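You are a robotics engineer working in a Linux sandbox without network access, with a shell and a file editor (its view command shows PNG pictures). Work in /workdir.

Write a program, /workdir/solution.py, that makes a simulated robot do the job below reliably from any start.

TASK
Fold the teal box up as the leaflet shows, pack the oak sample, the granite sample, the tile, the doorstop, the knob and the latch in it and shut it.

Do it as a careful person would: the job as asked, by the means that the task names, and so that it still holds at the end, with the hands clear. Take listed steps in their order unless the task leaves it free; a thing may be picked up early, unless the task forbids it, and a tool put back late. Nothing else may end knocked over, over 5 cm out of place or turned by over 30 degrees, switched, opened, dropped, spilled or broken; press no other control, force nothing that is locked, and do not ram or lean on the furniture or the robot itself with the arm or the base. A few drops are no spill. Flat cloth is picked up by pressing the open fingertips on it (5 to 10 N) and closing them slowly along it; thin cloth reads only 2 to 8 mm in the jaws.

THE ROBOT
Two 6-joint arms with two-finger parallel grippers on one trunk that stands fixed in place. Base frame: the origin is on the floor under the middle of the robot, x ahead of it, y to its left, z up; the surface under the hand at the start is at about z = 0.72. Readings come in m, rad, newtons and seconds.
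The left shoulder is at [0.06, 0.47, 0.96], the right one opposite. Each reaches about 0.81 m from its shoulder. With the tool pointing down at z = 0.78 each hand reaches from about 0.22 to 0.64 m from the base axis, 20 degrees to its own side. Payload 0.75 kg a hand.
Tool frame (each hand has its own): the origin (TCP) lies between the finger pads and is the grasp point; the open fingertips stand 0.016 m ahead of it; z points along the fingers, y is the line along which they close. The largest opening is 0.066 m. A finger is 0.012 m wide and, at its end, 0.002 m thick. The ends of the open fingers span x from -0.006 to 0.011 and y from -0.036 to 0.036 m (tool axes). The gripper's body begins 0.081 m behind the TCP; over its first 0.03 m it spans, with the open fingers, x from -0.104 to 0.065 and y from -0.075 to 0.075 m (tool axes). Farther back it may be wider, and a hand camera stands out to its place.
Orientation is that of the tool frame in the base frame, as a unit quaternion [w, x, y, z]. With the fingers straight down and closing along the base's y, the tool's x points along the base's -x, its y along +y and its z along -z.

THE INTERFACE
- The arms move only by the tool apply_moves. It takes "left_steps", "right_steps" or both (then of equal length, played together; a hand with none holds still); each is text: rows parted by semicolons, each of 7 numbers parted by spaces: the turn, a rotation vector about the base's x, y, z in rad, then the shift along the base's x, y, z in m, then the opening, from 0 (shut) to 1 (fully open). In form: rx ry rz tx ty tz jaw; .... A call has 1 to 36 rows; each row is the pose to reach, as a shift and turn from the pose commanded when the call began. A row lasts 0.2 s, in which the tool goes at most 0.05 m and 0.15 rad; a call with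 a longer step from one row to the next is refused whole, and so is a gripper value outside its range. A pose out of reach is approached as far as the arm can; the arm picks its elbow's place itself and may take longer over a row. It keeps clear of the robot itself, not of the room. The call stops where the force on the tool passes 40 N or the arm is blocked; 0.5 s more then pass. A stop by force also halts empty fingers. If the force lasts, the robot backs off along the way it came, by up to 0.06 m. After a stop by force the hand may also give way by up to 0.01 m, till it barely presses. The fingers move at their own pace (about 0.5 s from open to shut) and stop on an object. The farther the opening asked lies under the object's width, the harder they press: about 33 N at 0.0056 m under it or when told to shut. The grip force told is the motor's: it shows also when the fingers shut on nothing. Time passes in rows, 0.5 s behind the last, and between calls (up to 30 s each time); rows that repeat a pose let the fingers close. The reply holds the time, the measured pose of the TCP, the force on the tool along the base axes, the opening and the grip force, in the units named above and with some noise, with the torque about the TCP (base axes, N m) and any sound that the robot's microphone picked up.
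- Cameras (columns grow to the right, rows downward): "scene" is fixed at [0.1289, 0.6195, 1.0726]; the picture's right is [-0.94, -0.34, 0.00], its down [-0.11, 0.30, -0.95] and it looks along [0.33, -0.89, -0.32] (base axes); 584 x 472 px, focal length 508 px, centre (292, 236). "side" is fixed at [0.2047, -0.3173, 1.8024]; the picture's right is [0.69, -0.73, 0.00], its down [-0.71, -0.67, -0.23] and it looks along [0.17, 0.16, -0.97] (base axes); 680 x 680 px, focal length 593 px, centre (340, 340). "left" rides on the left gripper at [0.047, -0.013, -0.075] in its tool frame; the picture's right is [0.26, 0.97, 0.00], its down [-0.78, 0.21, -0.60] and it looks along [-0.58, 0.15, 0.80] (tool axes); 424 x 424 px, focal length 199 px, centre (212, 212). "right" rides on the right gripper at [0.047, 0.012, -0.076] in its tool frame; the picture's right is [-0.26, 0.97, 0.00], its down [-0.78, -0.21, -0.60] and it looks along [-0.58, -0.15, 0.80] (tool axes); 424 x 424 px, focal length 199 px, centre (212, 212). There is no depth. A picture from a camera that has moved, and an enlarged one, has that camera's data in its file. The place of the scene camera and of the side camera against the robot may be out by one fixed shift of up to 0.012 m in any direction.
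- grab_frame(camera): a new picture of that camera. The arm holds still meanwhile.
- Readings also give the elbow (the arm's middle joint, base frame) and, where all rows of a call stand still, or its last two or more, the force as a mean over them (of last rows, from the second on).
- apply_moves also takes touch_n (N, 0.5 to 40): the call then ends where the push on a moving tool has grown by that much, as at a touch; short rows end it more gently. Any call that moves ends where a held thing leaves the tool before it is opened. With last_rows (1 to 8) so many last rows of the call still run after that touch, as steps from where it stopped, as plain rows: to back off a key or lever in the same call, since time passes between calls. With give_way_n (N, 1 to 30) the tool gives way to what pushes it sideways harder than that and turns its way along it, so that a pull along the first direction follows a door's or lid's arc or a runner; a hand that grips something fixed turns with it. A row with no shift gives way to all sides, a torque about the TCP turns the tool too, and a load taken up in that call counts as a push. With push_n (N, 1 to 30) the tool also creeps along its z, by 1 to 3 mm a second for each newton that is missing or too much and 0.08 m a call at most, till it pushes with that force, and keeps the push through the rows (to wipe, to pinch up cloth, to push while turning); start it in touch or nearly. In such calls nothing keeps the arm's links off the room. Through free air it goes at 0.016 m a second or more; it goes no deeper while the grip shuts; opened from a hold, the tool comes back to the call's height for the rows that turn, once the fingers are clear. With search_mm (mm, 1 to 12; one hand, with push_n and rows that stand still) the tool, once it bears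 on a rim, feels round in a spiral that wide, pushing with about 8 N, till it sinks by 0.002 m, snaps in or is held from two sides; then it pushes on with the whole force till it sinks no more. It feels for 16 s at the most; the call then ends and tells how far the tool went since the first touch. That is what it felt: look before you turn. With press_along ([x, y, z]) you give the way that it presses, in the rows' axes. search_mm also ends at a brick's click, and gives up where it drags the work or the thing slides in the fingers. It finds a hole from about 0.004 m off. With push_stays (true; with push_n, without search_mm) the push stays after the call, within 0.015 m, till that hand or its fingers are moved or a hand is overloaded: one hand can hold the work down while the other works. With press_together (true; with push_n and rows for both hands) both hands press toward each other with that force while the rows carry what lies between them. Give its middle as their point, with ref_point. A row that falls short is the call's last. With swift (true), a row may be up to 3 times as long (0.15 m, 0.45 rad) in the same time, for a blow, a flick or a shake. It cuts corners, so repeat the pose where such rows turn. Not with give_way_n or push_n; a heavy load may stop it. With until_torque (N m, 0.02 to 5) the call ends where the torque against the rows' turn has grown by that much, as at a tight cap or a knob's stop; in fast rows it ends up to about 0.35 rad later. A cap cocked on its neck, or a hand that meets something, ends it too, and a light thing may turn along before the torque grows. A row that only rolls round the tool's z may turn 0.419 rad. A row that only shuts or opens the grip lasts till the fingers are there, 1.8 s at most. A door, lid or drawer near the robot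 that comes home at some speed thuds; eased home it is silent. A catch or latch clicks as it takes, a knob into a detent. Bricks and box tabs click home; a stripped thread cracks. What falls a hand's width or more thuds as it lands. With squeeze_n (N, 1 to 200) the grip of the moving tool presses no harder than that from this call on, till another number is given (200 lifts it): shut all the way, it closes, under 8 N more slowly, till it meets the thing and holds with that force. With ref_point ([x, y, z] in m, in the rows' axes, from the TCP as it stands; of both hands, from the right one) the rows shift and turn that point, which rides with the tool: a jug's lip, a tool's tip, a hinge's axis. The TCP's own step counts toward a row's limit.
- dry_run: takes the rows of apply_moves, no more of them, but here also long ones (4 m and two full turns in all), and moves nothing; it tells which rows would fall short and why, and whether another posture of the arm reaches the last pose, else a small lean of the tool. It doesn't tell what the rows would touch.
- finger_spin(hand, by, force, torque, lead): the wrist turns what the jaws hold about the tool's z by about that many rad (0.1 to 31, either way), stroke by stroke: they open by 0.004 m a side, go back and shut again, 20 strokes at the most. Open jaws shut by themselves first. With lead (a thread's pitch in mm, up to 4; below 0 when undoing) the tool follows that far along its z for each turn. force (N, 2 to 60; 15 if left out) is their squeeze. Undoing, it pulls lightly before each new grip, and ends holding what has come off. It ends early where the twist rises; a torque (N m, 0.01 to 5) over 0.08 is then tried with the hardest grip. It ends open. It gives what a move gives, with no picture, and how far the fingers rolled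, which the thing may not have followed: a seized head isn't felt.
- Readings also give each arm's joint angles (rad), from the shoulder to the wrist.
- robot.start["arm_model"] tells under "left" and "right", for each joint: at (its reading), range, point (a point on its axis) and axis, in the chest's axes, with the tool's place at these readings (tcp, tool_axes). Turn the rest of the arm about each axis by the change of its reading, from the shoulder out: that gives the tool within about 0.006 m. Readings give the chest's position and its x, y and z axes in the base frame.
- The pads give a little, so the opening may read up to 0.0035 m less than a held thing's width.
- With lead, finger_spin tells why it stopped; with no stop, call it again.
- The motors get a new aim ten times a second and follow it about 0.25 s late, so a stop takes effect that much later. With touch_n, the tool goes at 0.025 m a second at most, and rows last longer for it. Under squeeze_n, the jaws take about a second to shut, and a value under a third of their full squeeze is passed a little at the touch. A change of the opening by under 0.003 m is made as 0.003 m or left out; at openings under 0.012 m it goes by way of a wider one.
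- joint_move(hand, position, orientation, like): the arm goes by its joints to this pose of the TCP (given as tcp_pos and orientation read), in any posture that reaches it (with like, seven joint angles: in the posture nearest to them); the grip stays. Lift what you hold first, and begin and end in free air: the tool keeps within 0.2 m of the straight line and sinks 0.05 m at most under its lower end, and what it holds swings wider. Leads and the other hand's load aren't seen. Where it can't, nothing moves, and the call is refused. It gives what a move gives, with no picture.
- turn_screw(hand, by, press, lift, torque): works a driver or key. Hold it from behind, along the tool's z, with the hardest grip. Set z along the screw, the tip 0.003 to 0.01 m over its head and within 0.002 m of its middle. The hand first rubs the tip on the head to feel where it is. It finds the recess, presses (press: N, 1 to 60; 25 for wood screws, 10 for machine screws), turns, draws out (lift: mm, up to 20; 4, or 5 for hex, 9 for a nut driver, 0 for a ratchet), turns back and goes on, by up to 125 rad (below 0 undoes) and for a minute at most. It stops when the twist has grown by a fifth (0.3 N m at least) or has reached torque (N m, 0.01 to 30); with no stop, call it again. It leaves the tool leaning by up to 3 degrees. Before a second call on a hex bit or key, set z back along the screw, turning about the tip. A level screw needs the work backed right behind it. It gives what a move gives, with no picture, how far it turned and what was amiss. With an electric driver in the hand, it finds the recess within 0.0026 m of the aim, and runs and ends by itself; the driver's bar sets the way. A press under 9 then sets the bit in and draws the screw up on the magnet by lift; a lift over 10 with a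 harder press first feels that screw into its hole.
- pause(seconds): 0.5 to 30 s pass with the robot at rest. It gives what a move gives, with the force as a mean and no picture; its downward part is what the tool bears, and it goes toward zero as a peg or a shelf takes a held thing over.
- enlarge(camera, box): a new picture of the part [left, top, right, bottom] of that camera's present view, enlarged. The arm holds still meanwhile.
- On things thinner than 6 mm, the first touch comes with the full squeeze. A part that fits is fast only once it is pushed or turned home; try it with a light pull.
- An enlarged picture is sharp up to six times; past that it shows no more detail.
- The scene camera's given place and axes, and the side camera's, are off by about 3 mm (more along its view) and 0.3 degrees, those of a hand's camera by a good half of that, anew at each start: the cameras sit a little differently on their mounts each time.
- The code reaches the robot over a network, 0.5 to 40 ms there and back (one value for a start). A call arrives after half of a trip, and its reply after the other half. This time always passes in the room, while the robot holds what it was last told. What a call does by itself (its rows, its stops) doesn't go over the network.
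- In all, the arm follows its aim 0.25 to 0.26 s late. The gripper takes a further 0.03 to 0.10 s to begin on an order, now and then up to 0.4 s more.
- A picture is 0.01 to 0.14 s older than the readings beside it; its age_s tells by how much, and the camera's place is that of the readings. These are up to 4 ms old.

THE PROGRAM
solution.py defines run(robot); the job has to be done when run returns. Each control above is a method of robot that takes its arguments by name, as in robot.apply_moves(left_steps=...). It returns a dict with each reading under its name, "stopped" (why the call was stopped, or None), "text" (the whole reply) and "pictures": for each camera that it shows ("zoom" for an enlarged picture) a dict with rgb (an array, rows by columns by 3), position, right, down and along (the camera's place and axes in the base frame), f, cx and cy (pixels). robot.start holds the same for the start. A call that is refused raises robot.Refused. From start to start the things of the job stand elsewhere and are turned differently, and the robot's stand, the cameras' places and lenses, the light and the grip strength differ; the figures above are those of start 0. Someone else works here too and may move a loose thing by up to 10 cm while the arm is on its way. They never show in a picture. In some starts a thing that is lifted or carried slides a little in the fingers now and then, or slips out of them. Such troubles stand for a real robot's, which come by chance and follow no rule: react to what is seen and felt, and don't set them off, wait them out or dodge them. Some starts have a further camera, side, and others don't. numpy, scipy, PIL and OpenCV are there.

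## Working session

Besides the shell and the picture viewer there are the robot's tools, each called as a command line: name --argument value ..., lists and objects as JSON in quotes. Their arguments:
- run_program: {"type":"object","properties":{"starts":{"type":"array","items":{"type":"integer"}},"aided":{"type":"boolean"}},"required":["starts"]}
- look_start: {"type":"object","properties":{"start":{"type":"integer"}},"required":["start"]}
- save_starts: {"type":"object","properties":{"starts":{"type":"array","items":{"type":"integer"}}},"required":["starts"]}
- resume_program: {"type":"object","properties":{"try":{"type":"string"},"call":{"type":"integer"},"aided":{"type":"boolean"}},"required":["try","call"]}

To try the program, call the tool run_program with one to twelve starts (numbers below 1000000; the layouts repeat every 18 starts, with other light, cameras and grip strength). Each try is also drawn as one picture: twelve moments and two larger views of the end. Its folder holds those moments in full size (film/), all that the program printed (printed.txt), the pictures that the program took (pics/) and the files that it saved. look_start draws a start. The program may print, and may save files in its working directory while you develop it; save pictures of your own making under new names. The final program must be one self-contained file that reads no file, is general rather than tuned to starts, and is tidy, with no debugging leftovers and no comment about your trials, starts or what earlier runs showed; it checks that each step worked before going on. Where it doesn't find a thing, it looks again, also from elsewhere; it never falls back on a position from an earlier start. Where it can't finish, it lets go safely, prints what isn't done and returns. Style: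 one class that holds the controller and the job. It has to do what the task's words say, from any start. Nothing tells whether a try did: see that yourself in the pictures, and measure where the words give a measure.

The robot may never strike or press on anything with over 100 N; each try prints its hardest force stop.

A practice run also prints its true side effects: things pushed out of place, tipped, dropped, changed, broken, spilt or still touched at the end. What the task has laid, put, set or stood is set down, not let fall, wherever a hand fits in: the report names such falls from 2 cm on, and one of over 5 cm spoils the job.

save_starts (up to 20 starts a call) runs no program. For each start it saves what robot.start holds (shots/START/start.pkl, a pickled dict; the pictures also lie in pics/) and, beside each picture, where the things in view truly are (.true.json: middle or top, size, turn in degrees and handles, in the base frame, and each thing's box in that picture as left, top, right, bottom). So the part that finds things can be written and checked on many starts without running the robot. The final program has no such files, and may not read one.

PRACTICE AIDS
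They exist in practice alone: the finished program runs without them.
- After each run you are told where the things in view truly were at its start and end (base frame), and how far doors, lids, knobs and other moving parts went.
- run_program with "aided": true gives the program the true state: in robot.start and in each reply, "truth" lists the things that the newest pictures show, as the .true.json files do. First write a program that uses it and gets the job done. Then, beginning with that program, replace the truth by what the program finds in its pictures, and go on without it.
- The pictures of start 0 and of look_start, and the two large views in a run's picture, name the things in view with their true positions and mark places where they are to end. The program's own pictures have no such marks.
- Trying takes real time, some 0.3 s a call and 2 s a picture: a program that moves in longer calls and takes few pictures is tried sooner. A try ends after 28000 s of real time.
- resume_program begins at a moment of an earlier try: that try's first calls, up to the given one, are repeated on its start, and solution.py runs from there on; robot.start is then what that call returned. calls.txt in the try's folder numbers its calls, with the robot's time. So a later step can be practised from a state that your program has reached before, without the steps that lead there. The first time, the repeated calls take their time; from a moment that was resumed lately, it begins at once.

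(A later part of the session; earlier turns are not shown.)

run_program --starts '[153,154,155,156,158,162]' --aided true

```text
start 153: the program ran to its end; ended at 2558 s after 1463 calls; force stops 0; side effects: none; picture: runs/108_start153/film.png
truly, at the start (base frame, m): teal box middle [0.384, -0.353, 0.721], turned -151.0 degrees; oak sample middle [0.293, 0.035, 0.729], turned 102.0 degrees; teal box inside top [0.385, -0.355, 0.723], turned -151.0 degrees; granite sample middle [0.595, -0.075, 0.729], turned 37.0 degrees; tile middle [0.54, 0.15, 0.729], turned -178.0 degrees; doorstop middle [0.435, -0.013, 0.731], turned 130.0 degrees; knob middle [0.291, 0.142, 0.731], turned 3.0 degrees; latch middle [0.59, 0.037, 0.73], turned 172.0 degrees; teal box front wall middle [0.323, -0.243, 0.721], turned to -0.0 degrees (shut 90.0, open 0.0); teal box left front ear middle [0.428, -0.183, 0.721], turned to -0.0 degrees (shut 90.0, open 0.0); teal box wall top middle [0.309, -0.219, 0.721], turned to -0.0 degrees (shut 90.0, open 0.0); teal box inner wall middle [0.296, -0.195, 0.721], turned to 0.0 degrees (shut 90.0, open 0.0); teal box left side middle [0.49, -0.295, 0.721], turned to 0.0 degrees (shut 90.0, open 0.0); teal box right front ear middle [0.216, -0.301, 0.721], turned to -0.0 degrees (shut 90.0, open 0.0); teal box right side middle [0.278, -0.412, 0.721], turned to 0.0 degrees (shut 90.0, open 0.0); teal box back wall middle [0.446, -0.464, 0.721], turned to -0.0 degrees (shut 90.0, open 0.0)
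truly, at the end (base frame, m): teal box middle [0.456, 0.132, 0.721], turned 177.0 degrees; oak sample middle [0.408, 0.178, 0.732], turned 88.0 degrees; teal box inside top [0.456, 0.13, 0.723], turned 177.0 degrees; granite sample middle [0.405, 0.069, 0.732], turned 87.0 degrees; tile middle [0.508, 0.174, 0.732], turned 87.0 degrees; doorstop middle [0.5, 0.067, 0.734], turned -163.0 degrees; knob middle [0.507, 0.115, 0.734], turned 166.0 degrees; latch middle [0.532, 0.201, 0.768], turned 36.0 degrees; teal box lid flap middle [0.437, -0.225, 0.777], turned to 0.0 degrees (shut 90.0, open 0.0); teal box right front ear middle [0.394, 0.234, 0.746], turned to 89.6 degrees (shut 90.0, open 0.0); teal box wall top middle [0.462, 0.231, 0.771], turned to 88.7 degrees (shut 90.0, open 0.0); teal box front wall middle [0.462, 0.234, 0.746], turned to 89.4 degrees (shut 90.0, open 0.0); teal box inner wall middle [0.461, 0.227, 0.747], turned to 90.5 degrees (shut 90.0, open 0.0); teal box right side middle [0.359, 0.137, 0.746], turned to 89.2 degrees (shut 90.0, open 0.0); teal box right lid wing middle [0.331, -0.108, 0.754], turned to 0.2 degrees (shut 90.0, open 0.0); teal box left front ear middle [0.529, 0.227, 0.746], turned to 89.6 degrees (shut 90.0, open 0.0)
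truly, parts that move: teal box front wall turns from 90 (shut) to 0 (open) degrees: -0 at the start, -0.4 to 91.4 on the way, 89.4 at the end; teal box left front ear turns from 90 (shut) to 0 (open) degrees: -0 at the start, -8 to 158.5 on the way, 89.6 at the end; teal box wall top turns from 90 (shut) to 0 (open) degrees: -0 at the start, -0.2 to 101.6 on the way, 88.7 at the end; teal box inner wall turns from 90 (shut) to 0 (open) degrees: 0 at the start, 0 to 100.4 on the way, 90.5 at the end; teal box left side turns from 90 (shut) to 0 (open) degrees: 0 at the start, -0.3 to 139.3 on the way, 89.1 at the end; teal box right front ear turns from 90 (shut) to 0 (open) degrees: -0 at the start, -8.7 to 158.1 on the way, 89.6 at the end; teal box right side turns from 90 (shut) to 0 (open) degrees: 0 at the start, -0.1 to 139.5 on the way, 89.2 at the end; teal box back wall turns from 90 (shut) to 0 (open) degrees: -0 at the start, -0.5 to 15.9 on the way, 14.5 at the end
309 roll in did not work: the left hand met something on its way
480 #0 knob at -33 -25 14 tilt 9/0 0.98 err 1 0 1
582 #1 oak  at -42 47 12 tilt 9/180 0.44 err 0 -1 4
582 #2 oak  at -42 47 12 tilt 4/180 0.59 err 3 0 1
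652 drag latc 165 -1 > 179 122
663 #3 latc at 85 78 51 tilt 67/52 0.59 err -2 -6 -10
730 drag latc 83 72 > 111 62
730 #4 latc at 84 78 50 tilt 77/54 0.73 err -6 -8 -8
787 drag latc 79 70 > 107 59
787 #5 latc at 87 79 51 tilt 75/56 0.71 err -4 -7 -13
845 drag latc 83 73 > 111 62
845 #6 latc at 86 78 51 tilt 80/55 0.71 err -8 -9 -8
901 drag latc 78 70 > 106 59
901 #7 latc at 84 80 51 tilt 72/55 0.71 err -3 -8 -14
956 drag latc 83 72 > 111 61
956 #8 latc at 85 79 51 tilt 76/56 0.71 err -5 -7 -13
1012 drag latc 81 72 > 109 61
1012 #9 latc at 86 78 50 tilt 40/53 0.65 err -10 -11 -7
1068 pack did not work: no hand can take the latch or the oak sample
1068 #10 latc at 86 78 50 tilt 102/53 0.65 err 1 -3 -2
1068 #11 oak  at -50 44 12 tilt 5/180 0.45 err 1 1 2
1068 #12 oak  at -50 44 12 tilt 4/180 0.62 err 1 1 1
1142 drag latc 86 76 > 114 65
1142 #13 latc at 85 81 51 tilt 45/56 0.63 err -10 -9 -8
1199 pack did not work: no hand can take the latch or the oak sample
1199 #14 latc at 85 81 51 tilt 44/56 0.62 err -14 -11 -11
1247 pack did not work: no hand can take the latch or the oak sample
1247 #15 latc at 85 81 51 tilt 36/56 0.64 err -11 -9 -8
1295 pack did not work: no hand can take the latch or the oak sample
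1295 #16 latc at 85 81 51 tilt 40/56 0.66 err -10 -8 -9
1343 drag latc 76 71 > 29 159
1343 #17 latc at 72 73 49 tilt 42/33 0.64 err -9 -10 -6
1343 #18 oak  at -52 42 12 tilt 6/180 0.48 err 2 -3 2
1343 #19 oak  at -52 42 12 tilt 3/180 0.56 err 2 -2 0
1423 The latch cannot be taken up from where it fell.
1457 Not done (pack keeps failing): the box is not shut; not packed: latch.
1457 END calls 1463 t 2558 cpu 304 {'oak ': '-50 43 12', 'gran': '-48 -66 12', 'tile': '50 45 12', 'door': '47 -63 14', 'knob': '52 -14 14'} front 89 back 14 lid -3 tuck 0 w+ 0 w- 0

start 154: the program ran to its end; ended at 1173 s after 638 calls; force stops 0; side effects: sb granite was dropped, not set down; granite sample was let fall 67 cm into its place; picture: runs/108_start154/film.png
truly, at the start (base frame, m): teal box middle [0.432, -0.243, 0.721], turned 157.0 degrees; oak sample middle [0.431, 0.028, 0.729], turned -38.0 degrees; teal box inside top [0.431, -0.244, 0.723], turned 157.0 degrees; granite sample middle [0.464, 0.131, 0.729], turned 172.0 degrees; tile middle [0.595, 0.255, 0.729], turned 10.0 degrees; doorstop middle [0.317, 0.102, 0.731], turned -146.0 degrees; knob middle [0.385, 0.285, 0.731], turned -137.0 degrees; latch middle [0.639, 0.092, 0.73], turned 44.0 degrees; teal box right front ear middle [0.371, -0.078, 0.721], turned to -0.0 degrees (shut 90.0, open 0.0); teal box right side middle [0.32, -0.195, 0.721], turned to 0.0 degrees (shut 90.0, open 0.0); teal box front wall middle [0.481, -0.127, 0.721], turned to -0.0 degrees (shut 90.0, open 0.0); teal box wall top middle [0.492, -0.101, 0.721], turned to -0.0 degrees (shut 90.0, open 0.0); teal box inner wall middle [0.503, -0.076, 0.721], turned to 0.0 degrees (shut 90.0, open 0.0); teal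 box right back ear middle [0.271, -0.31, 0.721], turned to 0.0 degrees (shut 90.0, open 0.0); teal box left front ear middle [0.593, -0.173, 0.721], turned to -0.0 degrees (shut 90.0, open 0.0); teal box back wall middle [0.382, -0.359, 0.721], turned to -0.0 degrees (shut 90.0, open 0.0)
truly, at the end (base frame, m): teal box middle [0.328, -0.08, 0.721], turned -164.0 degrees; oak sample middle [0.434, 0.031, 0.729], turned -46.0 degrees; teal box inside top [0.328, -0.081, 0.723], turned -164.0 degrees; granite sample middle [0.149, 0.126, 0.067], turned -24.0 degrees; tile middle [0.271, -0.051, 0.732], turned -75.0 degrees; doorstop middle [0.395, -0.122, 0.734], turned 107.0 degrees; knob middle [0.385, 0.285, 0.731], turned -137.0 degrees; latch middle [0.639, 0.092, 0.73], turned 44.0 degrees; teal box lid flap middle [0.423, -0.414, 0.813], turned to 0.1 degrees (shut 90.0, open 0.0); teal box right lid wing middle [0.287, -0.342, 0.774], turned to 0.1 degrees (shut 90.0, open 0.0); teal box lid middle [0.393, -0.308, 0.773], turned to -2.5 degrees (shut 90.0, open 0.0); teal box left lid wing middle [0.501, -0.281, 0.775], turned to 1.1 degrees (shut 90.0, open 0.0); teal box right back ear middle [0.288, -0.193, 0.746], turned to 89.3 degrees (shut 90.0, open 0.0); teal box back wall middle [0.362, -0.199, 0.731], turned to 22.4 degrees (shut 90.0, open 0.0); teal box left back ear middle [0.421, -0.155, 0.746], turned to 89.9 degrees (shut 90.0, open 0.0); teal box right side middle [0.235, -0.106, 0.746], turned to 89.2 degrees (shut 90.0, open 0.0)
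truly, parts that move: teal box right front ear turns from 90 (shut) to 0 (open) degrees: -0 at the start, -6.7 to 158.6 on the way, 89.6 at the end; teal box right side turns from 90 (shut) to 0 (open) degrees: 0 at the start, -0.5 to 138.7 on the way, 89.2 at the end; teal box front wall turns from 90 (shut) to 0 (open) degrees: -0 at the start, -1.5 to 90.9 on the way, 89.4 at the end; teal box wall top turns from 90 (shut) to 0 (open) degrees: -0 at the start, -0.2 to 102.7 on the way, 90.4 at the end; teal box inner wall turns from 90 (shut) to 0 (open) degrees: 0 at the start, 0 to 108.7 on the way, 88.7 at the end; teal box right back ear turns from 90 (shut) to 0 (open) degrees: 0 at the start, -6.5 to 158.1 on the way, 89.3 at the end; teal box left front ear turns from 90 (shut) to 0 (open) degrees: -0 at the start, -6.8 to 159.1 on the way, 89.6 at the end; teal box back wall turns from 90 (shut) to 0 (open) degrees: -0 at the start, -0.5 to 24.9 on the way, 22.4 at the end
525 pack did not work: the left hand holds 0.0 mm
567 #0 gran at -115 247 -653 tilt 37/90 -0.12 err 99 -187 681
567 Not done (not to be seen: granite sample): the box is not shut; not packed: oak sample, granite sample, knob, latch.
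567 END calls 638 t 1173 cpu 107 {'tile': '-47 44 12', 'door': '53 -59 14'} front 89 back 22 lid -2 tuck 0 w+ 1 w- 0

start 155: the program ran to its end; ended at 1981 s after 1181 calls; force stops 0; side effects: none; picture: runs/108_start155/film.png
truly, at the start (base frame, m): teal box middle [0.365, -0.251, 0.721], turned 151.0 degrees; oak sample middle [0.39, 0.074, 0.729], turned 87.0 degrees; teal box inside top [0.364, -0.253, 0.723], turned 151.0 degrees; granite sample middle [0.578, -0.038, 0.729], turned -91.0 degrees; tile middle [0.417, 0.19, 0.729], turned -106.0 degrees; doorstop middle [0.28, 0.011, 0.731], turned 17.0 degrees; knob middle [0.53, 0.16, 0.731], turned 85.0 degrees; latch middle [0.268, 0.098, 0.73], turned 92.0 degrees; teal box left side middle [0.472, -0.309, 0.721], turned to 0.0 degrees (shut 90.0, open 0.0); teal box front wall middle [0.426, -0.14, 0.721], turned to -0.0 degrees (shut 90.0, open 0.0); teal box wall top middle [0.439, -0.116, 0.721], turned to -0.0 degrees (shut 90.0, open 0.0); teal box left front ear middle [0.532, -0.197, 0.721], turned to -0.0 degrees (shut 90.0, open 0.0); teal box back wall middle [0.305, -0.362, 0.721], turned to -0.0 degrees (shut 90.0, open 0.0); teal box right side middle [0.259, -0.193, 0.721], turned to 0.0 degrees (shut 90.0, open 0.0); teal box inner wall middle [0.452, -0.092, 0.721], turned to 0.0 degrees (shut 90.0, open 0.0); teal box left back ear middle [0.411, -0.419, 0.721], turned to 0.0 degrees (shut 90.0, open 0.0)
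truly, at the end (base frame, m): teal box middle [0.354, -0.023, 0.721], turned -179.0 degrees; oak sample middle [0.314, 0.034, 0.732], turned 74.0 degrees; teal box inside top [0.354, -0.024, 0.723], turned -179.0 degrees; granite sample middle [0.639, 0.005, 0.729], turned -90.0 degrees; tile middle [0.316, -0.094, 0.732], turned 88.0 degrees; doorstop middle [0.408, -0.077, 0.734], turned 120.0 degrees; knob middle [0.405, -0.036, 0.734], turned -4.0 degrees; latch middle [0.355, -0.023, 0.733], turned -89.0 degrees; teal box lid flap middle [0.359, -0.37, 0.813], turned to 0.1 degrees (shut 90.0, open 0.0); teal box right lid wing middle [0.246, -0.265, 0.774], turned to 0.3 degrees (shut 90.0, open 0.0); teal box lid middle [0.357, -0.26, 0.773], turned to -2.3 degrees (shut 90.0, open 0.0); teal box left lid wing middle [0.469, -0.262, 0.774], turned to 0.3 degrees (shut 90.0, open 0.0); teal box back wall middle [0.356, -0.147, 0.731], turned to 22.2 degrees (shut 90.0, open 0.0); teal box right back ear middle [0.286, -0.124, 0.746], turned to 84.7 degrees (shut 90.0, open 0.0); teal box left back ear middle [0.425, -0.12, 0.746], turned to 90.2 degrees (shut 90.0, open 0.0); teal box wall top middle [0.352, 0.076, 0.771], turned to 88.1 degrees (shut 90.0, open 0.0)
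truly, parts that move: teal box left side turns from 90 (shut) to 0 (open) degrees: 0 at the start, -0.1 to 139.4 on the way, 89 at the end; teal box front wall turns from 90 (shut) to 0 (open) degrees: -0 at the start, -0.9 to 90.5 on the way, 89.4 at the end; teal box wall top turns from 90 (shut) to 0 (open) degrees: -0 at the start, -0.1 to 101.4 on the way, 88.1 at the end; teal box left front ear turns from 90 (shut) to 0 (open) degrees: -0 at the start, -7.1 to 157.4 on the way, 89.6 at the end; teal box back wall turns from 90 (shut) to 0 (open) degrees: -0 at the start, -0.5 to 24.7 on the way, 22.2 at the end; teal box right side turns from 90 (shut) to 0 (open) degrees: 0 at the start, -0.3 to 139 on the way, 89 at the end; teal box inner wall turns from 90 (shut) to 0 (open) degrees: 0 at the start, 0 to 108.9 on the way, 91 at the end; teal box left back ear turns from 90 (shut) to 0 (open) degrees: 0 at the start, -8.8 to 157.9 on the way, 90.2 at the end
544 #0 oak  at -46 -6 12 tilt 59/180 0.10 err 4 47 32
544 #1 oak  at -46 -6 12 tilt 4/180 0.73 err 1 -3 0
634 #2 door at -46 6 14 tilt 27/180 1.04 err 1 -6 14
727 pack did not work: the right hand holds 0.0 mm
781 pack did not work: no hand can take the granite sample
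820 pack did not work: no hand can take the granite sample
859 pack did not work: no hand can take the granite sample
914 pack did not work: no hand can take the granite sample
953 pack did not work: no hand can take the granite sample
992 pack did not work: no hand can take the granite sample
1031 pack did not work: no hand can take the granite sample
1086 pack did not work: no hand can take the granite sample
1141 pack did not work: no hand can take the granite sample
1141 Not done (pack keeps failing): the box is not shut; not packed: granite sample.
1141 END calls 1181 t 1981 cpu 250 {'oak ': '-39 58 12', 'tile': '-39 -70 12', 'door': '53 -55 14', 'knob': '51 -14 14', 'latc': '1 0 13'} front 89 back 22 lid -2 tuck 0 w+ 0 w- 0

start 156: the program ran to its end; ended at 1690 s after 903 calls; force stops 1, the hardest at 40 N; side effects: sb oak was dropped, not set down; oak sample was let fall 8 cm into its place; picture: runs/108_start156/film.png
truly, at the start (base frame, m): teal box middle [0.439, -0.276, 0.721], turned 171.0 degrees; oak sample middle [0.517, -0.016, 0.729], turned 8.0 degrees; teal box inside top [0.439, -0.278, 0.723], turned 171.0 degrees; granite sample middle [0.381, 0.088, 0.729], turned 100.0 degrees; tile middle [0.59, 0.135, 0.729], turned 67.0 degrees; doorstop middle [0.272, 0.023, 0.731], turned -35.0 degrees; knob middle [0.4, 0.257, 0.731], turned 57.0 degrees; latch middle [0.299, 0.173, 0.73], turned 3.0 degrees; teal box right front ear middle [0.34, -0.131, 0.721], turned to -0.0 degrees (shut 90.0, open 0.0); teal box right side middle [0.32, -0.257, 0.721], turned to 0.0 degrees (shut 90.0, open 0.0); teal box front wall middle [0.46, -0.152, 0.721], turned to -0.0 degrees (shut 90.0, open 0.0); teal box wall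 top middle [0.464, -0.124, 0.721], turned to -0.0 degrees (shut 90.0, open 0.0); teal box inner wall middle [0.469, -0.097, 0.721], turned to 0.0 degrees (shut 90.0, open 0.0); teal box left front ear middle [0.579, -0.17, 0.721], turned to -0.0 degrees (shut 90.0, open 0.0); teal box right back ear middle [0.3, -0.381, 0.721], turned to 0.0 degrees (shut 90.0, open 0.0); teal box left side middle [0.559, -0.296, 0.721], turned to 0.0 degrees (shut 90.0, open 0.0)
truly, at the end (base frame, m): teal box middle [0.352, -0.129, 0.721], turned -171.0 degrees; oak sample middle [0.315, -0.191, 0.732], turned -80.0 degrees; teal box inside top [0.352, -0.131, 0.723], turned -171.0 degrees; granite sample middle [0.294, -0.092, 0.732], turned -81.0 degrees; tile middle [0.394, -0.076, 0.732], turned -80.0 degrees; doorstop middle [0.409, -0.182, 0.734], turned -114.0 degrees; knob middle [0.395, -0.128, 0.738], turned -57.0 degrees; latch middle [0.348, -0.131, 0.733], turned 98.0 degrees; teal box right back ear middle [0.298, -0.237, 0.746], turned to 89.8 degrees (shut 90.0, open 0.0); teal box back wall middle [0.367, -0.23, 0.746], turned to 90.3 degrees (shut 90.0, open 0.0); teal box left back ear middle [0.435, -0.216, 0.746], turned to 89.8 degrees (shut 90.0, open 0.0); teal box lid middle [0.352, -0.134, 0.768], turned to 91.4 degrees (shut 90.0, open 0.0); teal box right lid wing middle [0.261, -0.145, 0.748], turned to 89.3 degrees (shut 90.0, open 0.0); teal box right side middle [0.256, -0.144, 0.746], turned to 89.4 degrees (shut 90.0, open 0.0); teal box left lid wing middle [0.444, -0.117, 0.748], turned to 87.8 degrees (shut 90.0, open 0.0)
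truly, parts that move: teal box right front ear turns from 90 (shut) to 0 (open) degrees: -0 at the start, -7.8 to 156.7 on the way, 89.6 at the end; teal box right side turns from 90 (shut) to 0 (open) degrees: 0 at the start, -0.1 to 139.2 on the way, 89.4 at the end; teal box front wall turns from 90 (shut) to 0 (open) degrees: -0 at the start, -1.9 to 90.5 on the way, 89.4 at the end; teal box wall top turns from 90 (shut) to 0 (open) degrees: -0 at the start, -0.2 to 100.5 on the way, 89.3 at the end; teal box inner wall turns from 90 (shut) to 0 (open) degrees: 0 at the start, 0 to 108.8 on the way, 89.9 at the end; teal box left front ear turns from 90 (shut) to 0 (open) degrees: -0 at the start, -7.6 to 159.1 on the way, 89.6 at the end; teal box right back ear turns from 90 (shut) to 0 (open) degrees: 0 at the start, -7 to 158.6 on the way, 89.8 at the end; teal box left side turns from 90 (shut) to 0 (open) degrees: 0 at the start, 0 to 139.6 on the way, 89.1 at the end
437 pack did not work: stopped in row 3 (left hand): the force on the tool passed its limit at 40 N (the readings are from after the stop); the commanded pose is now the measured one
606 #0 oak  at -56 -51 12 tilt 4/0 0.65 err 1 -1 1
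680 #1 tile at -47 52 31 tilt 10/2 0.77 err -2 -3 5
842 The box is folded, packed and shut.
842 END calls 903 t 1690 cpu 135 {'oak ': '-46 -55 12', 'gran': '-51 46 12', 'tile': '50 46 12', 'door': '48 -61 14', 'knob': '43 -6 18', 'latc': '-4 -1 13'} front 89 back 90 lid 91 tuck 89 w+ 88 w- 89

start 158: the program ran to its end; ended at 1937 s after 989 calls; force stops 1, the hardest at 40 N; side effects: sb oak was dropped, not set down; sb stop was dropped, not set down; oak sample was let fall 8 cm into its place; doorstop was let fall 8 cm into its place; picture: runs/108_start158/film.png
truly, at the start (base frame, m): teal box middle [0.434, -0.181, 0.721], turned 165.0 degrees; oak sample middle [0.413, 0.267, 0.729], turned -163.0 degrees; teal box inside top [0.433, -0.183, 0.723], turned 165.0 degrees; granite sample middle [0.392, 0.109, 0.729], turned -40.0 degrees; tile middle [0.658, 0.203, 0.729], turned -133.0 degrees; doorstop middle [0.255, 0.069, 0.731], turned -8.0 degrees; knob middle [0.419, 0.196, 0.731], turned -73.0 degrees; latch middle [0.272, 0.233, 0.73], turned 16.0 degrees; teal box right side middle [0.316, -0.15, 0.721], turned to 0.0 degrees (shut 90.0, open 0.0); teal box right front ear middle [0.349, -0.027, 0.721], turned to -0.0 degrees (shut 90.0, open 0.0); teal box front wall middle [0.466, -0.059, 0.721], turned to -0.0 degrees (shut 90.0, open 0.0); teal box right back ear middle [0.285, -0.272, 0.721], turned to 0.0 degrees (shut 90.0, open 0.0); teal box wall top middle [0.473, -0.032, 0.721], turned to -0.0 degrees (shut 90.0, open 0.0); teal box inner wall middle [0.48, -0.006, 0.721], turned to 0.0 degrees (shut 90.0, open 0.0); teal box back wall middle [0.401, -0.303, 0.721], turned to -0.0 degrees (shut 90.0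, open 0.0)
truly, at the end (base frame, m): teal box middle [0.339, -0.099, 0.721], turned -172.0 degrees; oak sample middle [0.381, -0.048, 0.732], turned -84.0 degrees; teal box inside top [0.339, -0.1, 0.723], turned -172.0 degrees; granite sample middle [0.29, -0.076, 0.732], turned 105.0 degrees; tile middle [0.296, -0.15, 0.732], turned -81.0 degrees; doorstop middle [0.394, -0.153, 0.734], turned 125.0 degrees; knob middle [0.393, -0.107, 0.734], turned 55.0 degrees; latch middle [0.346, -0.122, 0.733], turned 100.0 degrees; teal box right back ear middle [0.283, -0.206, 0.746], turned to 89.7 degrees (shut 90.0, open 0.0); teal box back wall middle [0.352, -0.199, 0.746], turned to 90.1 degrees (shut 90.0, open 0.0); teal box left back ear middle [0.42, -0.187, 0.746], turned to 89.7 degrees (shut 90.0, open 0.0); teal box lid middle [0.339, -0.104, 0.767], turned to 91.7 degrees (shut 90.0, open 0.0); teal box right lid wing middle [0.248, -0.113, 0.748], turned to 89.4 degrees (shut 90.0, open 0.0); teal box right side middle [0.243, -0.112, 0.746], turned to 89.4 degrees (shut 90.0, open 0.0)
truly, parts that move: teal box right side turns from 90 (shut) to 0 (open) degrees: 0 at the start, -0.6 to 138 on the way, 89.4 at the end; teal box right front ear turns from 90 (shut) to 0 (open) degrees: -0 at the start, -5.1 to 157.5 on the way, 89.6 at the end; teal box front wall turns from 90 (shut) to 0 (open) degrees: -0 at the start, -1.1 to 91.1 on the way, 89.4 at the end; teal box right back ear turns from 90 (shut) to 0 (open) degrees: 0 at the start, -5.5 to 158.1 on the way, 89.7 at the end; teal box wall top turns from 90 (shut) to 0 (open) degrees: -0 at the start, -0.1 to 98.8 on the way, 89.5 at the end; teal box inner wall turns from 90 (shut) to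 0 (open) degrees: 0 at the start, 0 to 110.1 on the way, 89.7 at the end; teal box back wall turns from 90 (shut) to 0 (open) degrees: -0 at the start, -1.1 to 90.1 on the way, 90.1 at the end; teal box right lid wing turns from 90 (shut) to 0 (open) degrees: 0 at the start, -1.3 to 150.7 on the way, 89.4 at the end
330 roll in did not work: stopped in row 2 (left hand): the held thing left the tool; the commanded pose is now the measured one
375 roll in did not work: stopped in row 3 (left hand): the force on the tool passed its limit at 40 N (the readings are from after the stop); the commanded pose is now the measured one
510 #0 door at 29 -18 14 tilt 8/0 0.97 err 1 -1 1
619 #1 latc at -49 -39 13 tilt 9/0 0.73 err -3 2 3
681 #2 tile at 5 40 23 tilt 158/20 0.91 err 0 -1 1
722 pack did not work: stopped in row 11 (left hand): the held thing left the tool; the commanded pose is now the measured one
722 #3 tile at 13 41 22 tilt 23/32 0.83 err -2 -1 -1
760 pack did not work: the left hand met something on its way
760 #4 tile at 13 41 22 tilt 22/32 0.84 err -1 -1 -2
815 #5 oak  at 10 55 12 tilt 3/0 0.48 err -1 -3 1
943 The box is folded, packed and shut.
943 END calls 989 t 1937 cpu 142 {'oak ': '49 45 12', 'gran': '-45 30 12', 'tile': '-50 -45 12', 'door': '47 -61 14', 'knob': '52 -15 14', 'latc': '4 -24 13'} front 89 back 90 lid 92 tuck 88 w+ 89 w- 89

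start 162: the program ran to its end; ended at 126 s after 67 calls; force stops 0; side effects: none; picture: runs/108_start162/film.png
truly, at the start (base frame, m): teal box middle [0.379, -0.295, 0.721], turned 168.0 degrees; oak sample middle [0.353, 0.124, 0.729], turned -48.0 degrees; teal box inside top [0.378, -0.296, 0.723], turned 168.0 degrees; granite sample middle [0.447, 0.144, 0.729], turned -120.0 degrees; tile middle [0.473, 0.002, 0.729], turned -15.0 degrees; doorstop middle [0.322, -0.05, 0.731], turned 122.0 degrees; knob middle [0.556, -0.05, 0.731], turned 93.0 degrees; latch middle [0.618, 0.115, 0.73], turned -141.0 degrees; teal box front wall middle [0.405, -0.171, 0.721], turned to -0.0 degrees (shut 90.0, open 0.0); teal box wall top middle [0.411, -0.144, 0.721], turned to -0.0 degrees (shut 90.0, open 0.0); teal box right front ear middle [0.287, -0.144, 0.721], turned to -0.0 degrees (shut 90.0, open 0.0); teal box inner wall middle [0.417, -0.117, 0.721], turned to 0.0 degrees (shut 90.0, open 0.0); teal box right side middle [0.26, -0.269, 0.721], turned to 0.0 degrees (shut 90.0, open 0.0); teal box left front ear middle [0.524, -0.196, 0.721], turned to -0.0 degrees (shut 90.0, open 0.0); teal box left side middle [0.497, -0.32, 0.721], turned to 0.0 degrees (shut 90.0, open 0.0); teal box back wall middle [0.352, -0.418, 0.721], turned to -0.0 degrees (shut 90.0, open 0.0)
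truly, at the end (base frame, m): teal box middle [0.379, -0.295, 0.721], turned 168.0 degrees; oak sample middle [0.353, 0.124, 0.729], turned -48.0 degrees; teal box inside top [0.378, -0.296, 0.723], turned 168.0 degrees; granite sample middle [0.447, 0.144, 0.729], turned -120.0 degrees; tile middle [0.473, 0.002, 0.729], turned -15.0 degrees; doorstop middle [0.322, -0.05, 0.731], turned 122.0 degrees; knob middle [0.556, -0.05, 0.731], turned 93.0 degrees; latch middle [0.618, 0.115, 0.73], turned -141.0 degrees; teal box back wall middle [0.352, -0.418, 0.721], turned to -0.0 degrees (shut 90.0, open 0.0); teal box right back ear middle [0.234, -0.392, 0.721], turned to 0.0 degrees (shut 90.0, open 0.0); teal box lid middle [0.326, -0.536, 0.721], turned to 0.0 degrees (shut 90.0, open 0.0); teal box right lid wing middle [0.217, -0.516, 0.721], turned to 0.0 degrees (shut 90.0, open 0.0); teal box right side middle [0.26, -0.269, 0.721], turned to 0.0 degrees (shut 90.0, open 0.0); teal box left back ear middle [0.47, -0.443, 0.721], turned to 0.0 degrees (shut 90.0, open 0.0); teal box left lid wing middle [0.435, -0.563, 0.721], turned to 0.0 degrees (shut 90.0, open 0.0); teal box left side middle [0.497, -0.32, 0.721], turned to 0.0 degrees (shut 90.0, open 0.0)
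truly, parts that move: teal box front wall turns from 90 (shut) to 0 (open) degrees: -0 at the start, -0 to -0 on the way, -0 at the end; teal box wall top turns from 90 (shut) to 0 (open) degrees: -0 at the start, -0 to -0 on the way, -0 at the end; teal box right front ear turns from 90 (shut) to 0 (open) degrees: -0 at the start, -0 to -0 on the way, -0 at the end; teal box inner wall turns from 90 (shut) to 0 (open) degrees: 0 at the start, 0 to 0 on the way, 0 at the end; teal box right side turns from 90 (shut) to 0 (open) degrees: 0 at the start, 0 to 0 on the way, 0 at the end; teal box left front ear turns from 90 (shut) to 0 (open) degrees: -0 at the start, -0 to -0 on the way, -0 at the end; teal box left side turns from 90 (shut) to 0 (open) degrees: 0 at the start, 0 to 0 on the way, 0 at the end; teal box back wall turns from 90 (shut) to 0 (open) degrees: -0 at the start, -0 to -0 on the way, -0 at the end
0 Not done (not to be seen: oak sample): the box is neither folded up nor shut; not packed: oak sample, granite sample, tile, doorstop, knob, latch.
0 END calls 67 t 126 cpu 14 {} front -0 back -0 lid 0 tuck 0 w+ 0 w- 0
```

```bash
cd /workdir/dev; for s in 154 155; do echo "== $s"; grep -n "pack" ../runs/108_start$s/steps.txt | cut -c1-250; done; cat st.py; ls ../runs/108_start162 ../runs/108_start162/pics | head -70
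```

```text
== 154
16:474 pack  tile:l[-9 5 0] LIFT tile o66 lean10 sc39 w41.3 | 
17:499 pack  door:r[-7 4] LIFT door o66 lean20 sc37 w42.4 | 
18:pack did not work: the left hand holds 0.0 mm
19:525 pack  w2.6 >[320 -80 16] (545 err[-6 4 0] rim 81/90 inner 98/89 a[0.94 0.94]) gran:l[-5 5 0] LIFT gran o66 lean0 sc44 w0.0 (562 err[-6 4 0] rim 81/90 inner 98/89 a[0.94 0.94]) things knob[-10 3] latc[-2 9 -1] oak [-6 5 2] gran[-6 10 2] tile[-5
20:pack did not work: drop
22:567 pack  gran:l[-4 5 1] LIFT gran o66 lean0 sc44 w41.3 <thud> w0.0 (587 err[-6 5 0] rim 81/90 inner 98/89 a[0.93 0.93]) things gran[94 -112 24] knob[-7 5] oak [-5 5 2] latc[-1 4 1] tile[-5 4 1] door[-4 4] | 
23:Not done (not to be seen: granite sample): the box is not shut; not packed: oak sample, granite sample, knob, latch.
== 155
16:482 pack  latc:l[6 1 -1] LIFT latc o50 lean20 sc37 w19.2 | 
17:503 pack  w1.9 >[340 -40 8] (520 err[-3 0 -0] rim 81/88 inner 98/91 a[0.99 0.99]) knob:l[0 -4] LIFT knob o56 lean10 sc39 w29.1 | 
18:pack did not work: drop
21:544 pack  oak :l[1 -4 -0] LIFT oak  o66 lean0 sc39 w41.0 w0.0 (566 err[-3 1 -0] rim 81/88 inner 98/91 a[0.99 0.99]) things door[0 4] oak [-1 -2 3] tile[-1 0 0] gran[1 -1 2] knob[-1 -0] latc[-1 1 -1] | 
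22:596 pack  LIFT oak * o66 lean4 sc16 w59.8 | 
23:613 pack  tile:l[1 -3 -0] LIFT tile o66 lean10 sc34 w41.3 | 
24:pack did not work: drop
26:634 pack  door:l[-1 -5] LIFT door o66 lean30 sc29 w42.2 w0.0 (659 err[-4 1 -1] rim 81/88 a[0.99 0.99]) things door[-2 -4] gran[1 -2 0] oak [-12 -12 16] knob[-1 -1] tile[-4 -1 2] latc[-1 0 1] | be- 85
27:709 pack  LIFT door* o66 lean46 sc30 w42.9 | 
28:pack did not work: the right hand holds 0.0 mm
29:727 pack  gran:r[-9 -3 -0] LIFT gran o66 lean30 sc-18 w0.0 (746 err[-3 0 -1] rim 81/88 a[0.99 0.99]) things gran[4 6 86] oak [-12 -14 16] knob[0 -1] tile[-3 -1 1] latc[0 0 1] door[1 -1] | 
30:pack did not work: no hand can take the granite sample
31:781 pack  (785 err[-3 1 -1] rim 81/88 a[0.99 0.99]) things gran[3 -2 -4] oak [-12 -13 16] knob[-1 -1] tile[-4 -1 1] latc[0 0 1] door[2 -1] | 
32:pack did not work: no hand can take the granite sample
33:820 pack  (824 err[-3 1 -1] rim 81/88 a[0.98 0.98]) things gran[4 6 89] oak [-11 -13 16] knob[-1 -1] tile[-4 -1 1] latc[0 0 1] door[2 -1] | 
34:pack did not work: no hand can take the granite sample
35:859 pack  w2.6 >[330 -40 8] (877 err[-2 1 -1] rim 81/88 a[0.99 0.99]) (879 err[-2 1 -1] rim 81/88 a[0.99 0.99]) things gran[2 -3 -8] oak [-10 -13 15] knob[-1 -1] tile[-4 -1 1] latc[0 1 1] door[1 -1] | 
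36:pack did not work: no hand can take the granite sample
37:914 pack  (918 err[-4 1 -1] rim 81/88 a[0.98 0.98]) things gran[3 -2 -4] oak [-12 -13 15] knob[-1 -1] tile[-4 -1 1] latc[0 0 0] door[1 -1] | 
38:pack did not work: no hand can take the granite sample
39:953 pack  (957 err[-3 1 -1] rim 81/88 a[0.99 0.99]) things gran[3 -3 -4] oak [-11 -13 15] knob[-1 -1] tile[-4 -1 1] latc[0 0 -0] door[2 -2] | 
40:pack did not work: no hand can take the granite sample
41:992 pack  (996 err[-4 1 -1] rim 81/88 a[0.99 0.99]) things gran[3 -3 -0] oak [-12 -13 15] knob[-1 -1] tile[-4 -1 1] latc[-1 0 0] door[2 -2] | 
42:pack did not work: no hand can take the granite sample
43:1031 pack  w2.6 >[330 -60 8] (1049 err[-3 0 -0] rim 81/88 a[0.99 0.99]) (1051 err[-3 0 -0] rim 81/88 a[0.99 0.99]) things gran[3 7 89] oak [-10 -14 16] knob[-2 -0] tile[-4 -1 1] latc[-2 0 0] door[0 -2] | 
44:pack did not work: no hand can take the granite sample
45:1086 pack  w2.7 >[340 -20 0] (1104 err[-2 0 -1] rim 81/88 a[0.99 0.99]) (1106 err[-1 1 -1] rim 81/88 a[0.98 0.98]) things gran[4 6 89] oak [-11 -12 16] knob[-1 -1] tile[-3 0 1] latc[0 0 0] door[2 -1] | 
46:pack did not work: no hand can take the granite sample
47:1141 pack  (1145 err[-2 0 -1] rim 81/88 a[0.99 0.99]) things gran[5 6 83] oak [-12 -13 16] knob[-1 -1] tile[-3 0 1] latc[0 0 -0] door[2 -1] | 
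48:Not done (pack keeps failing): the box is not shut; not packed: granite sample.
"""st.py: load a saved state of a run into a BoxPacker without a robot"""
import pickle,base64,zlib,glob,sys,numpy as np
exec(compile(''.join(open('/workdir/dev/'+f).read() for f in 'g.py v.py w.py i.py c.py l.py j.py p.py s.py'.split()),'all','exec'))
np.set_printoptions(precision=1,suppress=True,linewidth=200)
def state(run,n):
    b=BoxPacker.__new__(BoxPacker); b.__dict__.update(pickle.loads(zlib.decompress(base64.b64decode(open(glob.glob('/workdir/runs/%s*'%run)[0]+'/state_%d.txt'%n).read())))); return b
../runs/108_start162:
calls.txt
film
film.png
full.txt
log.pkl
pics
printed.txt
solution.py
steps.txt

../runs/108_start162/pics:
000_left.json
000_left.png
000_right.json
000_right.png
000_scene.json
000_scene.png
000_side.json
000_side.png
006_right.json
006_right.png
008_right.json
008_right.png
012_right.json
012_right.png
015_right.json
015_right.png
019_right.json
019_right.png
022_right.json
022_right.png
026_left.json
026_left.png
028_left.json
028_left.png
031_left.json
031_left.png
035_left.json
035_left.png
038_left.json
038_left.png
040_left.json
040_left.png
043_left.json
043_left.png
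047_left.json
047_left.png
051_left.json
051_left.png
053_left.json
053_left.png
056_left.json
056_left.png
058_left.json
058_left.png
061_left.json
061_left.png
064_right.json
064_right.png
067_right.json
067_right.png
069_right.json
069_right.png
073_left.json
073_left.png
075_left.json
075_left.png
077_left.json
077_left.png
```

```bash
cd /workdir/dev; sed -n '/== 525/,$p' ../runs/108_start154/full.txt | cut -c1-200 | sed -n '9,40p'; sed -n '/== 727/,/== 781/p' ../runs/108_start155/full.txt | cut -c1-200 | head -12; head -3 ../runs/108_start155/steps.txt | cut -c1-250; grep -l "log.pkl" t*.py; cat show.py; sed -n 120,140p dv.py
```

```text
    540 r move w22.1 e[3 -1 -3] F[1 0 -4] box[8 -1 0 0] 
   545 survey at[322 -75 16] by[2 5 0] err[-6.4 3.9 0.2] agree[0.94 0.94] rim 81/90 inner 98/89
   549 spot granite sample by[-0.3 1.6 -0.6] err[-4.7 5.2 0.5]
    552 l move w66.0 e[0 0 1] F[5 -7 -2] box[5 -5 0 0] 
    555 l move w66.0 e[1 1 -0] F[4 -7 -3] box[5 -5 0 0] 
    556 l jaws 0 w0.0 e[2 2 -0] F[1 -1 -2] box[5 -5 0 0] 
pack did not work: the left hand holds 0.0 mm
    557 l move w0.0 e[4 1 3] F[3 -5 -2] box[5 -5 0 0] 
   562 survey at[322 -75 16] by[0 0 -0] err[-6.0 4.3 0.2] agree[0.94 0.94] rim 81/90 inner 98/89 be+ 93/90
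525 pack  w2.6 >[320 -80 16] (545 err[-6 4 0] rim 81/90 inner 98/89 a[0.94 0.94]) gran:l[-5 5 0] LIFT gran o66 lean0 sc44 w0.0 (562 err[-6 4 0] rim 81/90 inner 98/89 a[0.94 0.94]) things knob[-10 3] l
== 567 pack 
   571 spot granite sample by[1.6 -5.0 -1.4] err[-4.1 4.7 0.7]
    574 l move w66.0 e[0 -1 -0] F[-4 4 3] box[5 -6 0 0] 
    575 l move w66.0 e[0 -1 0] F[-3 3 2] box[5 -6 0 0] 
    576 l jaws 0 w41.3 e[2 -1 -0] F[-3 5 2] box[5 -6 0 0] 
    577 l move w41.3 e[2 1 -1] F[0 1 -5] box[5 -6 0 0] 
   ! heard: thud
    581 l jaws 0 w0.0 e[-4 0 -1] F[0 1 2] box[4 -7 0 0] 
pack did not work: drop
    582 l move w0.0 e[2 1 3] F[1 0 -2] box[4 -7 0 0] 
   587 survey at[322 -75 16] by[0 0 0] err[-6.3 5.2 0.2] agree[0.93 0.93] rim 81/90 inner 98/89 be+ 93/90
#0 gran at -115 247 -653 tilt 37/90 -0.12 err 99 -187 681
567 pack  gran:l[-4 5 1] LIFT gran o66 lean0 sc44 w41.3 <thud> w0.0 (587 err[-6 5 0] rim 81/90 inner 98/89 a[0.93 0.93]) things gran[94 -112 24] knob[-7 5] oak [-5 5 2] latc[-1 4 1] tile[-5 4 1] door[
Not done (not to be seen: granite sample): the box is not shut; not packed: oak sample, granite sample, knob, latch.
    637 r move w66.0 e[1 -1 -2] F[1 1 -3] box[5 -7 0 0] 
END calls 638 t 1173 cpu 107 {'tile': '-47 44 12', 'door': '53 -59 14'} front 89 back 22 lid -2 tuck 0 w+ 1 w- 0
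== 727 pack 
   731 spot granite sample by[-5.9 1.2 -0.5] err[-8.9 -2.6 -0.4]
    735 r move w65.9 e[1 1 2] F[10 7 -4] box[3 -2 1 0] 
    739 r move w65.9 e[-3 0 -0] F[-1 0 3] box[3 -2 1 0] 
    740 r jaws 0 w0.0 e[2 -7 -0] F[-3 -2 4] box[3 -2 1 0] 
pack did not work: the right hand holds 0.0 mm
    741 r move w0.0 e[-2 0 2] F[8 6 -3] box[3 -2 1 0] 
   746 survey at[340 -43 5] by[0 -2 -0] err[-3.4 -0.2 -1.1] agree[0.99 0.99] rim 81/88 inner 98/91 be+ 94/90 be- 91/85
727 pack  gran:r[-9 -3 -0] LIFT gran o66 lean30 sc-18 w0.0 (746 err[-3 0 -1] rim 81/88 a[0.99 0.99]) things gran[4 6 86] oak [-12 -14 16] knob[0 -1] tile[-3 -1 1] latc[0 0 1] door[1 -1] | 
== 781 pack 
44 ready [361 -251 -29] err[-4.3 -0.1 -0.2] leaflet[605 -303]  things door[-3 -1] knob[1 -3] tile[1 -1 -1] oak [-2 -1 0] latc[-2 1 0] gran[0 -3 0]
44 tip_ear be+ w59.8 (64 err[-4 1 -1]  a[0.98 0.98]) | be+ 23
64 raise_side be+ w42.4 (78 err[-4 2 -0]  a[0.97 0.97]) | s+ 27
t12.py
t16.py
t18.py
t23.py
t5.py
t8.py
"""show.py run call [call..]: the views with the state that was believed just after"""
exec(open('/workdir/dev/o.py').read())
R=glob.glob('/workdir/runs/%s*'%sys.argv[1])[0]; L=pickle.load(open(R+'/log.pkl','rb')); rec=[r for r in L['rec'] if 'n' in r]
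pics=sorted(f for f in glob.glob(R+'/pics/*.png') if '/000_' not in f)
def getview(n):
    i=[r['n'] for r in rec].index(n); r=rec[i]; v=make_view(loadpic(pics[i+len(pics)-len(rec)]),r['hand'],r['q']); set_camera(v,r['state'][ERRORS[r['hand']]]); return v,r
def true_state(r):
    s=r['state'].copy(); s[PLACE]=r['tplace']; s[BENDS]=[r['tb'].get(n,0) for n in NAMES]; return s
if __name__=='__main__' and len(sys.argv)>2:
    ims=[]
    for a in sys.argv[2:]:
        v,r=getview(int(a.rstrip('t'))); s=true_state(r) if a[-1]=='t' else r['state']
        ims.append(draw(v,s,1.4*424/v.image.shape[0],a+' %s %.2f %d'%(r['by'],*agreement([v],state_frames(s)))))
    grid(ims,3,'/tmp/a.png')
def match(*a):
    r=match0(*a); MATCH.append(r.agreement); return r
def run(robot):
    b=Dev(Counting(robot,0)); b.stop_at=STOP
    try: b.work()
    except SystemExit: pass
    finally:
        pickle.dump(dict(rec=b.rec,fingers={h:getattr(a,'fingers',None) for h,a in b.arms.items()}),open('log.pkl','wb'))
        print('END calls',b.robot.n,'t %.0f cpu %.0f'%(b.t,time.process_time()),{n[:4]:S(apply(inverse(on_table(b.tplace())),vec(*b.tthing(n)[:2],b.tt[n]['centre'][2]*1e3))) for n in b.tt if n in b.packed},' '.join('%s %.0f'%(short(n),b.tb.get(n,0)) for n in('front','back','lid','tuck','wing+','wing-')))
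```

```bash
cd /workdir/dev; python3 show.py 108_start162 47 51 53 56 58 73; tail -3 ../runs/108_start162/calls.txt | cut -c1-100
```

```text
65 120.5 s apply_moves
66 120.5 s grab_frame
67 126.5 s apply_movesTraceback (most recent call last):
  File "/workdir/dev/show.py", line 12, in <module>
    v,r=getview(int(a.rstrip('t'))); s=true_state(r) if a[-1]=='t' else r['state']
        ~~~~~~~^^^^^^^^^^^^^^^^^^^^
  File "/workdir/dev/show.py", line 6, in getview
    i=[r['n'] for r in rec].index(n); r=rec[i]; v=make_view(loadpic(pics[i+len(pics)-len(rec)]),r['hand'],r['q']); set_camera(v,r['state'][ERRORS[r['hand']]]); return v,r
ValueError: 51 is not in list
```

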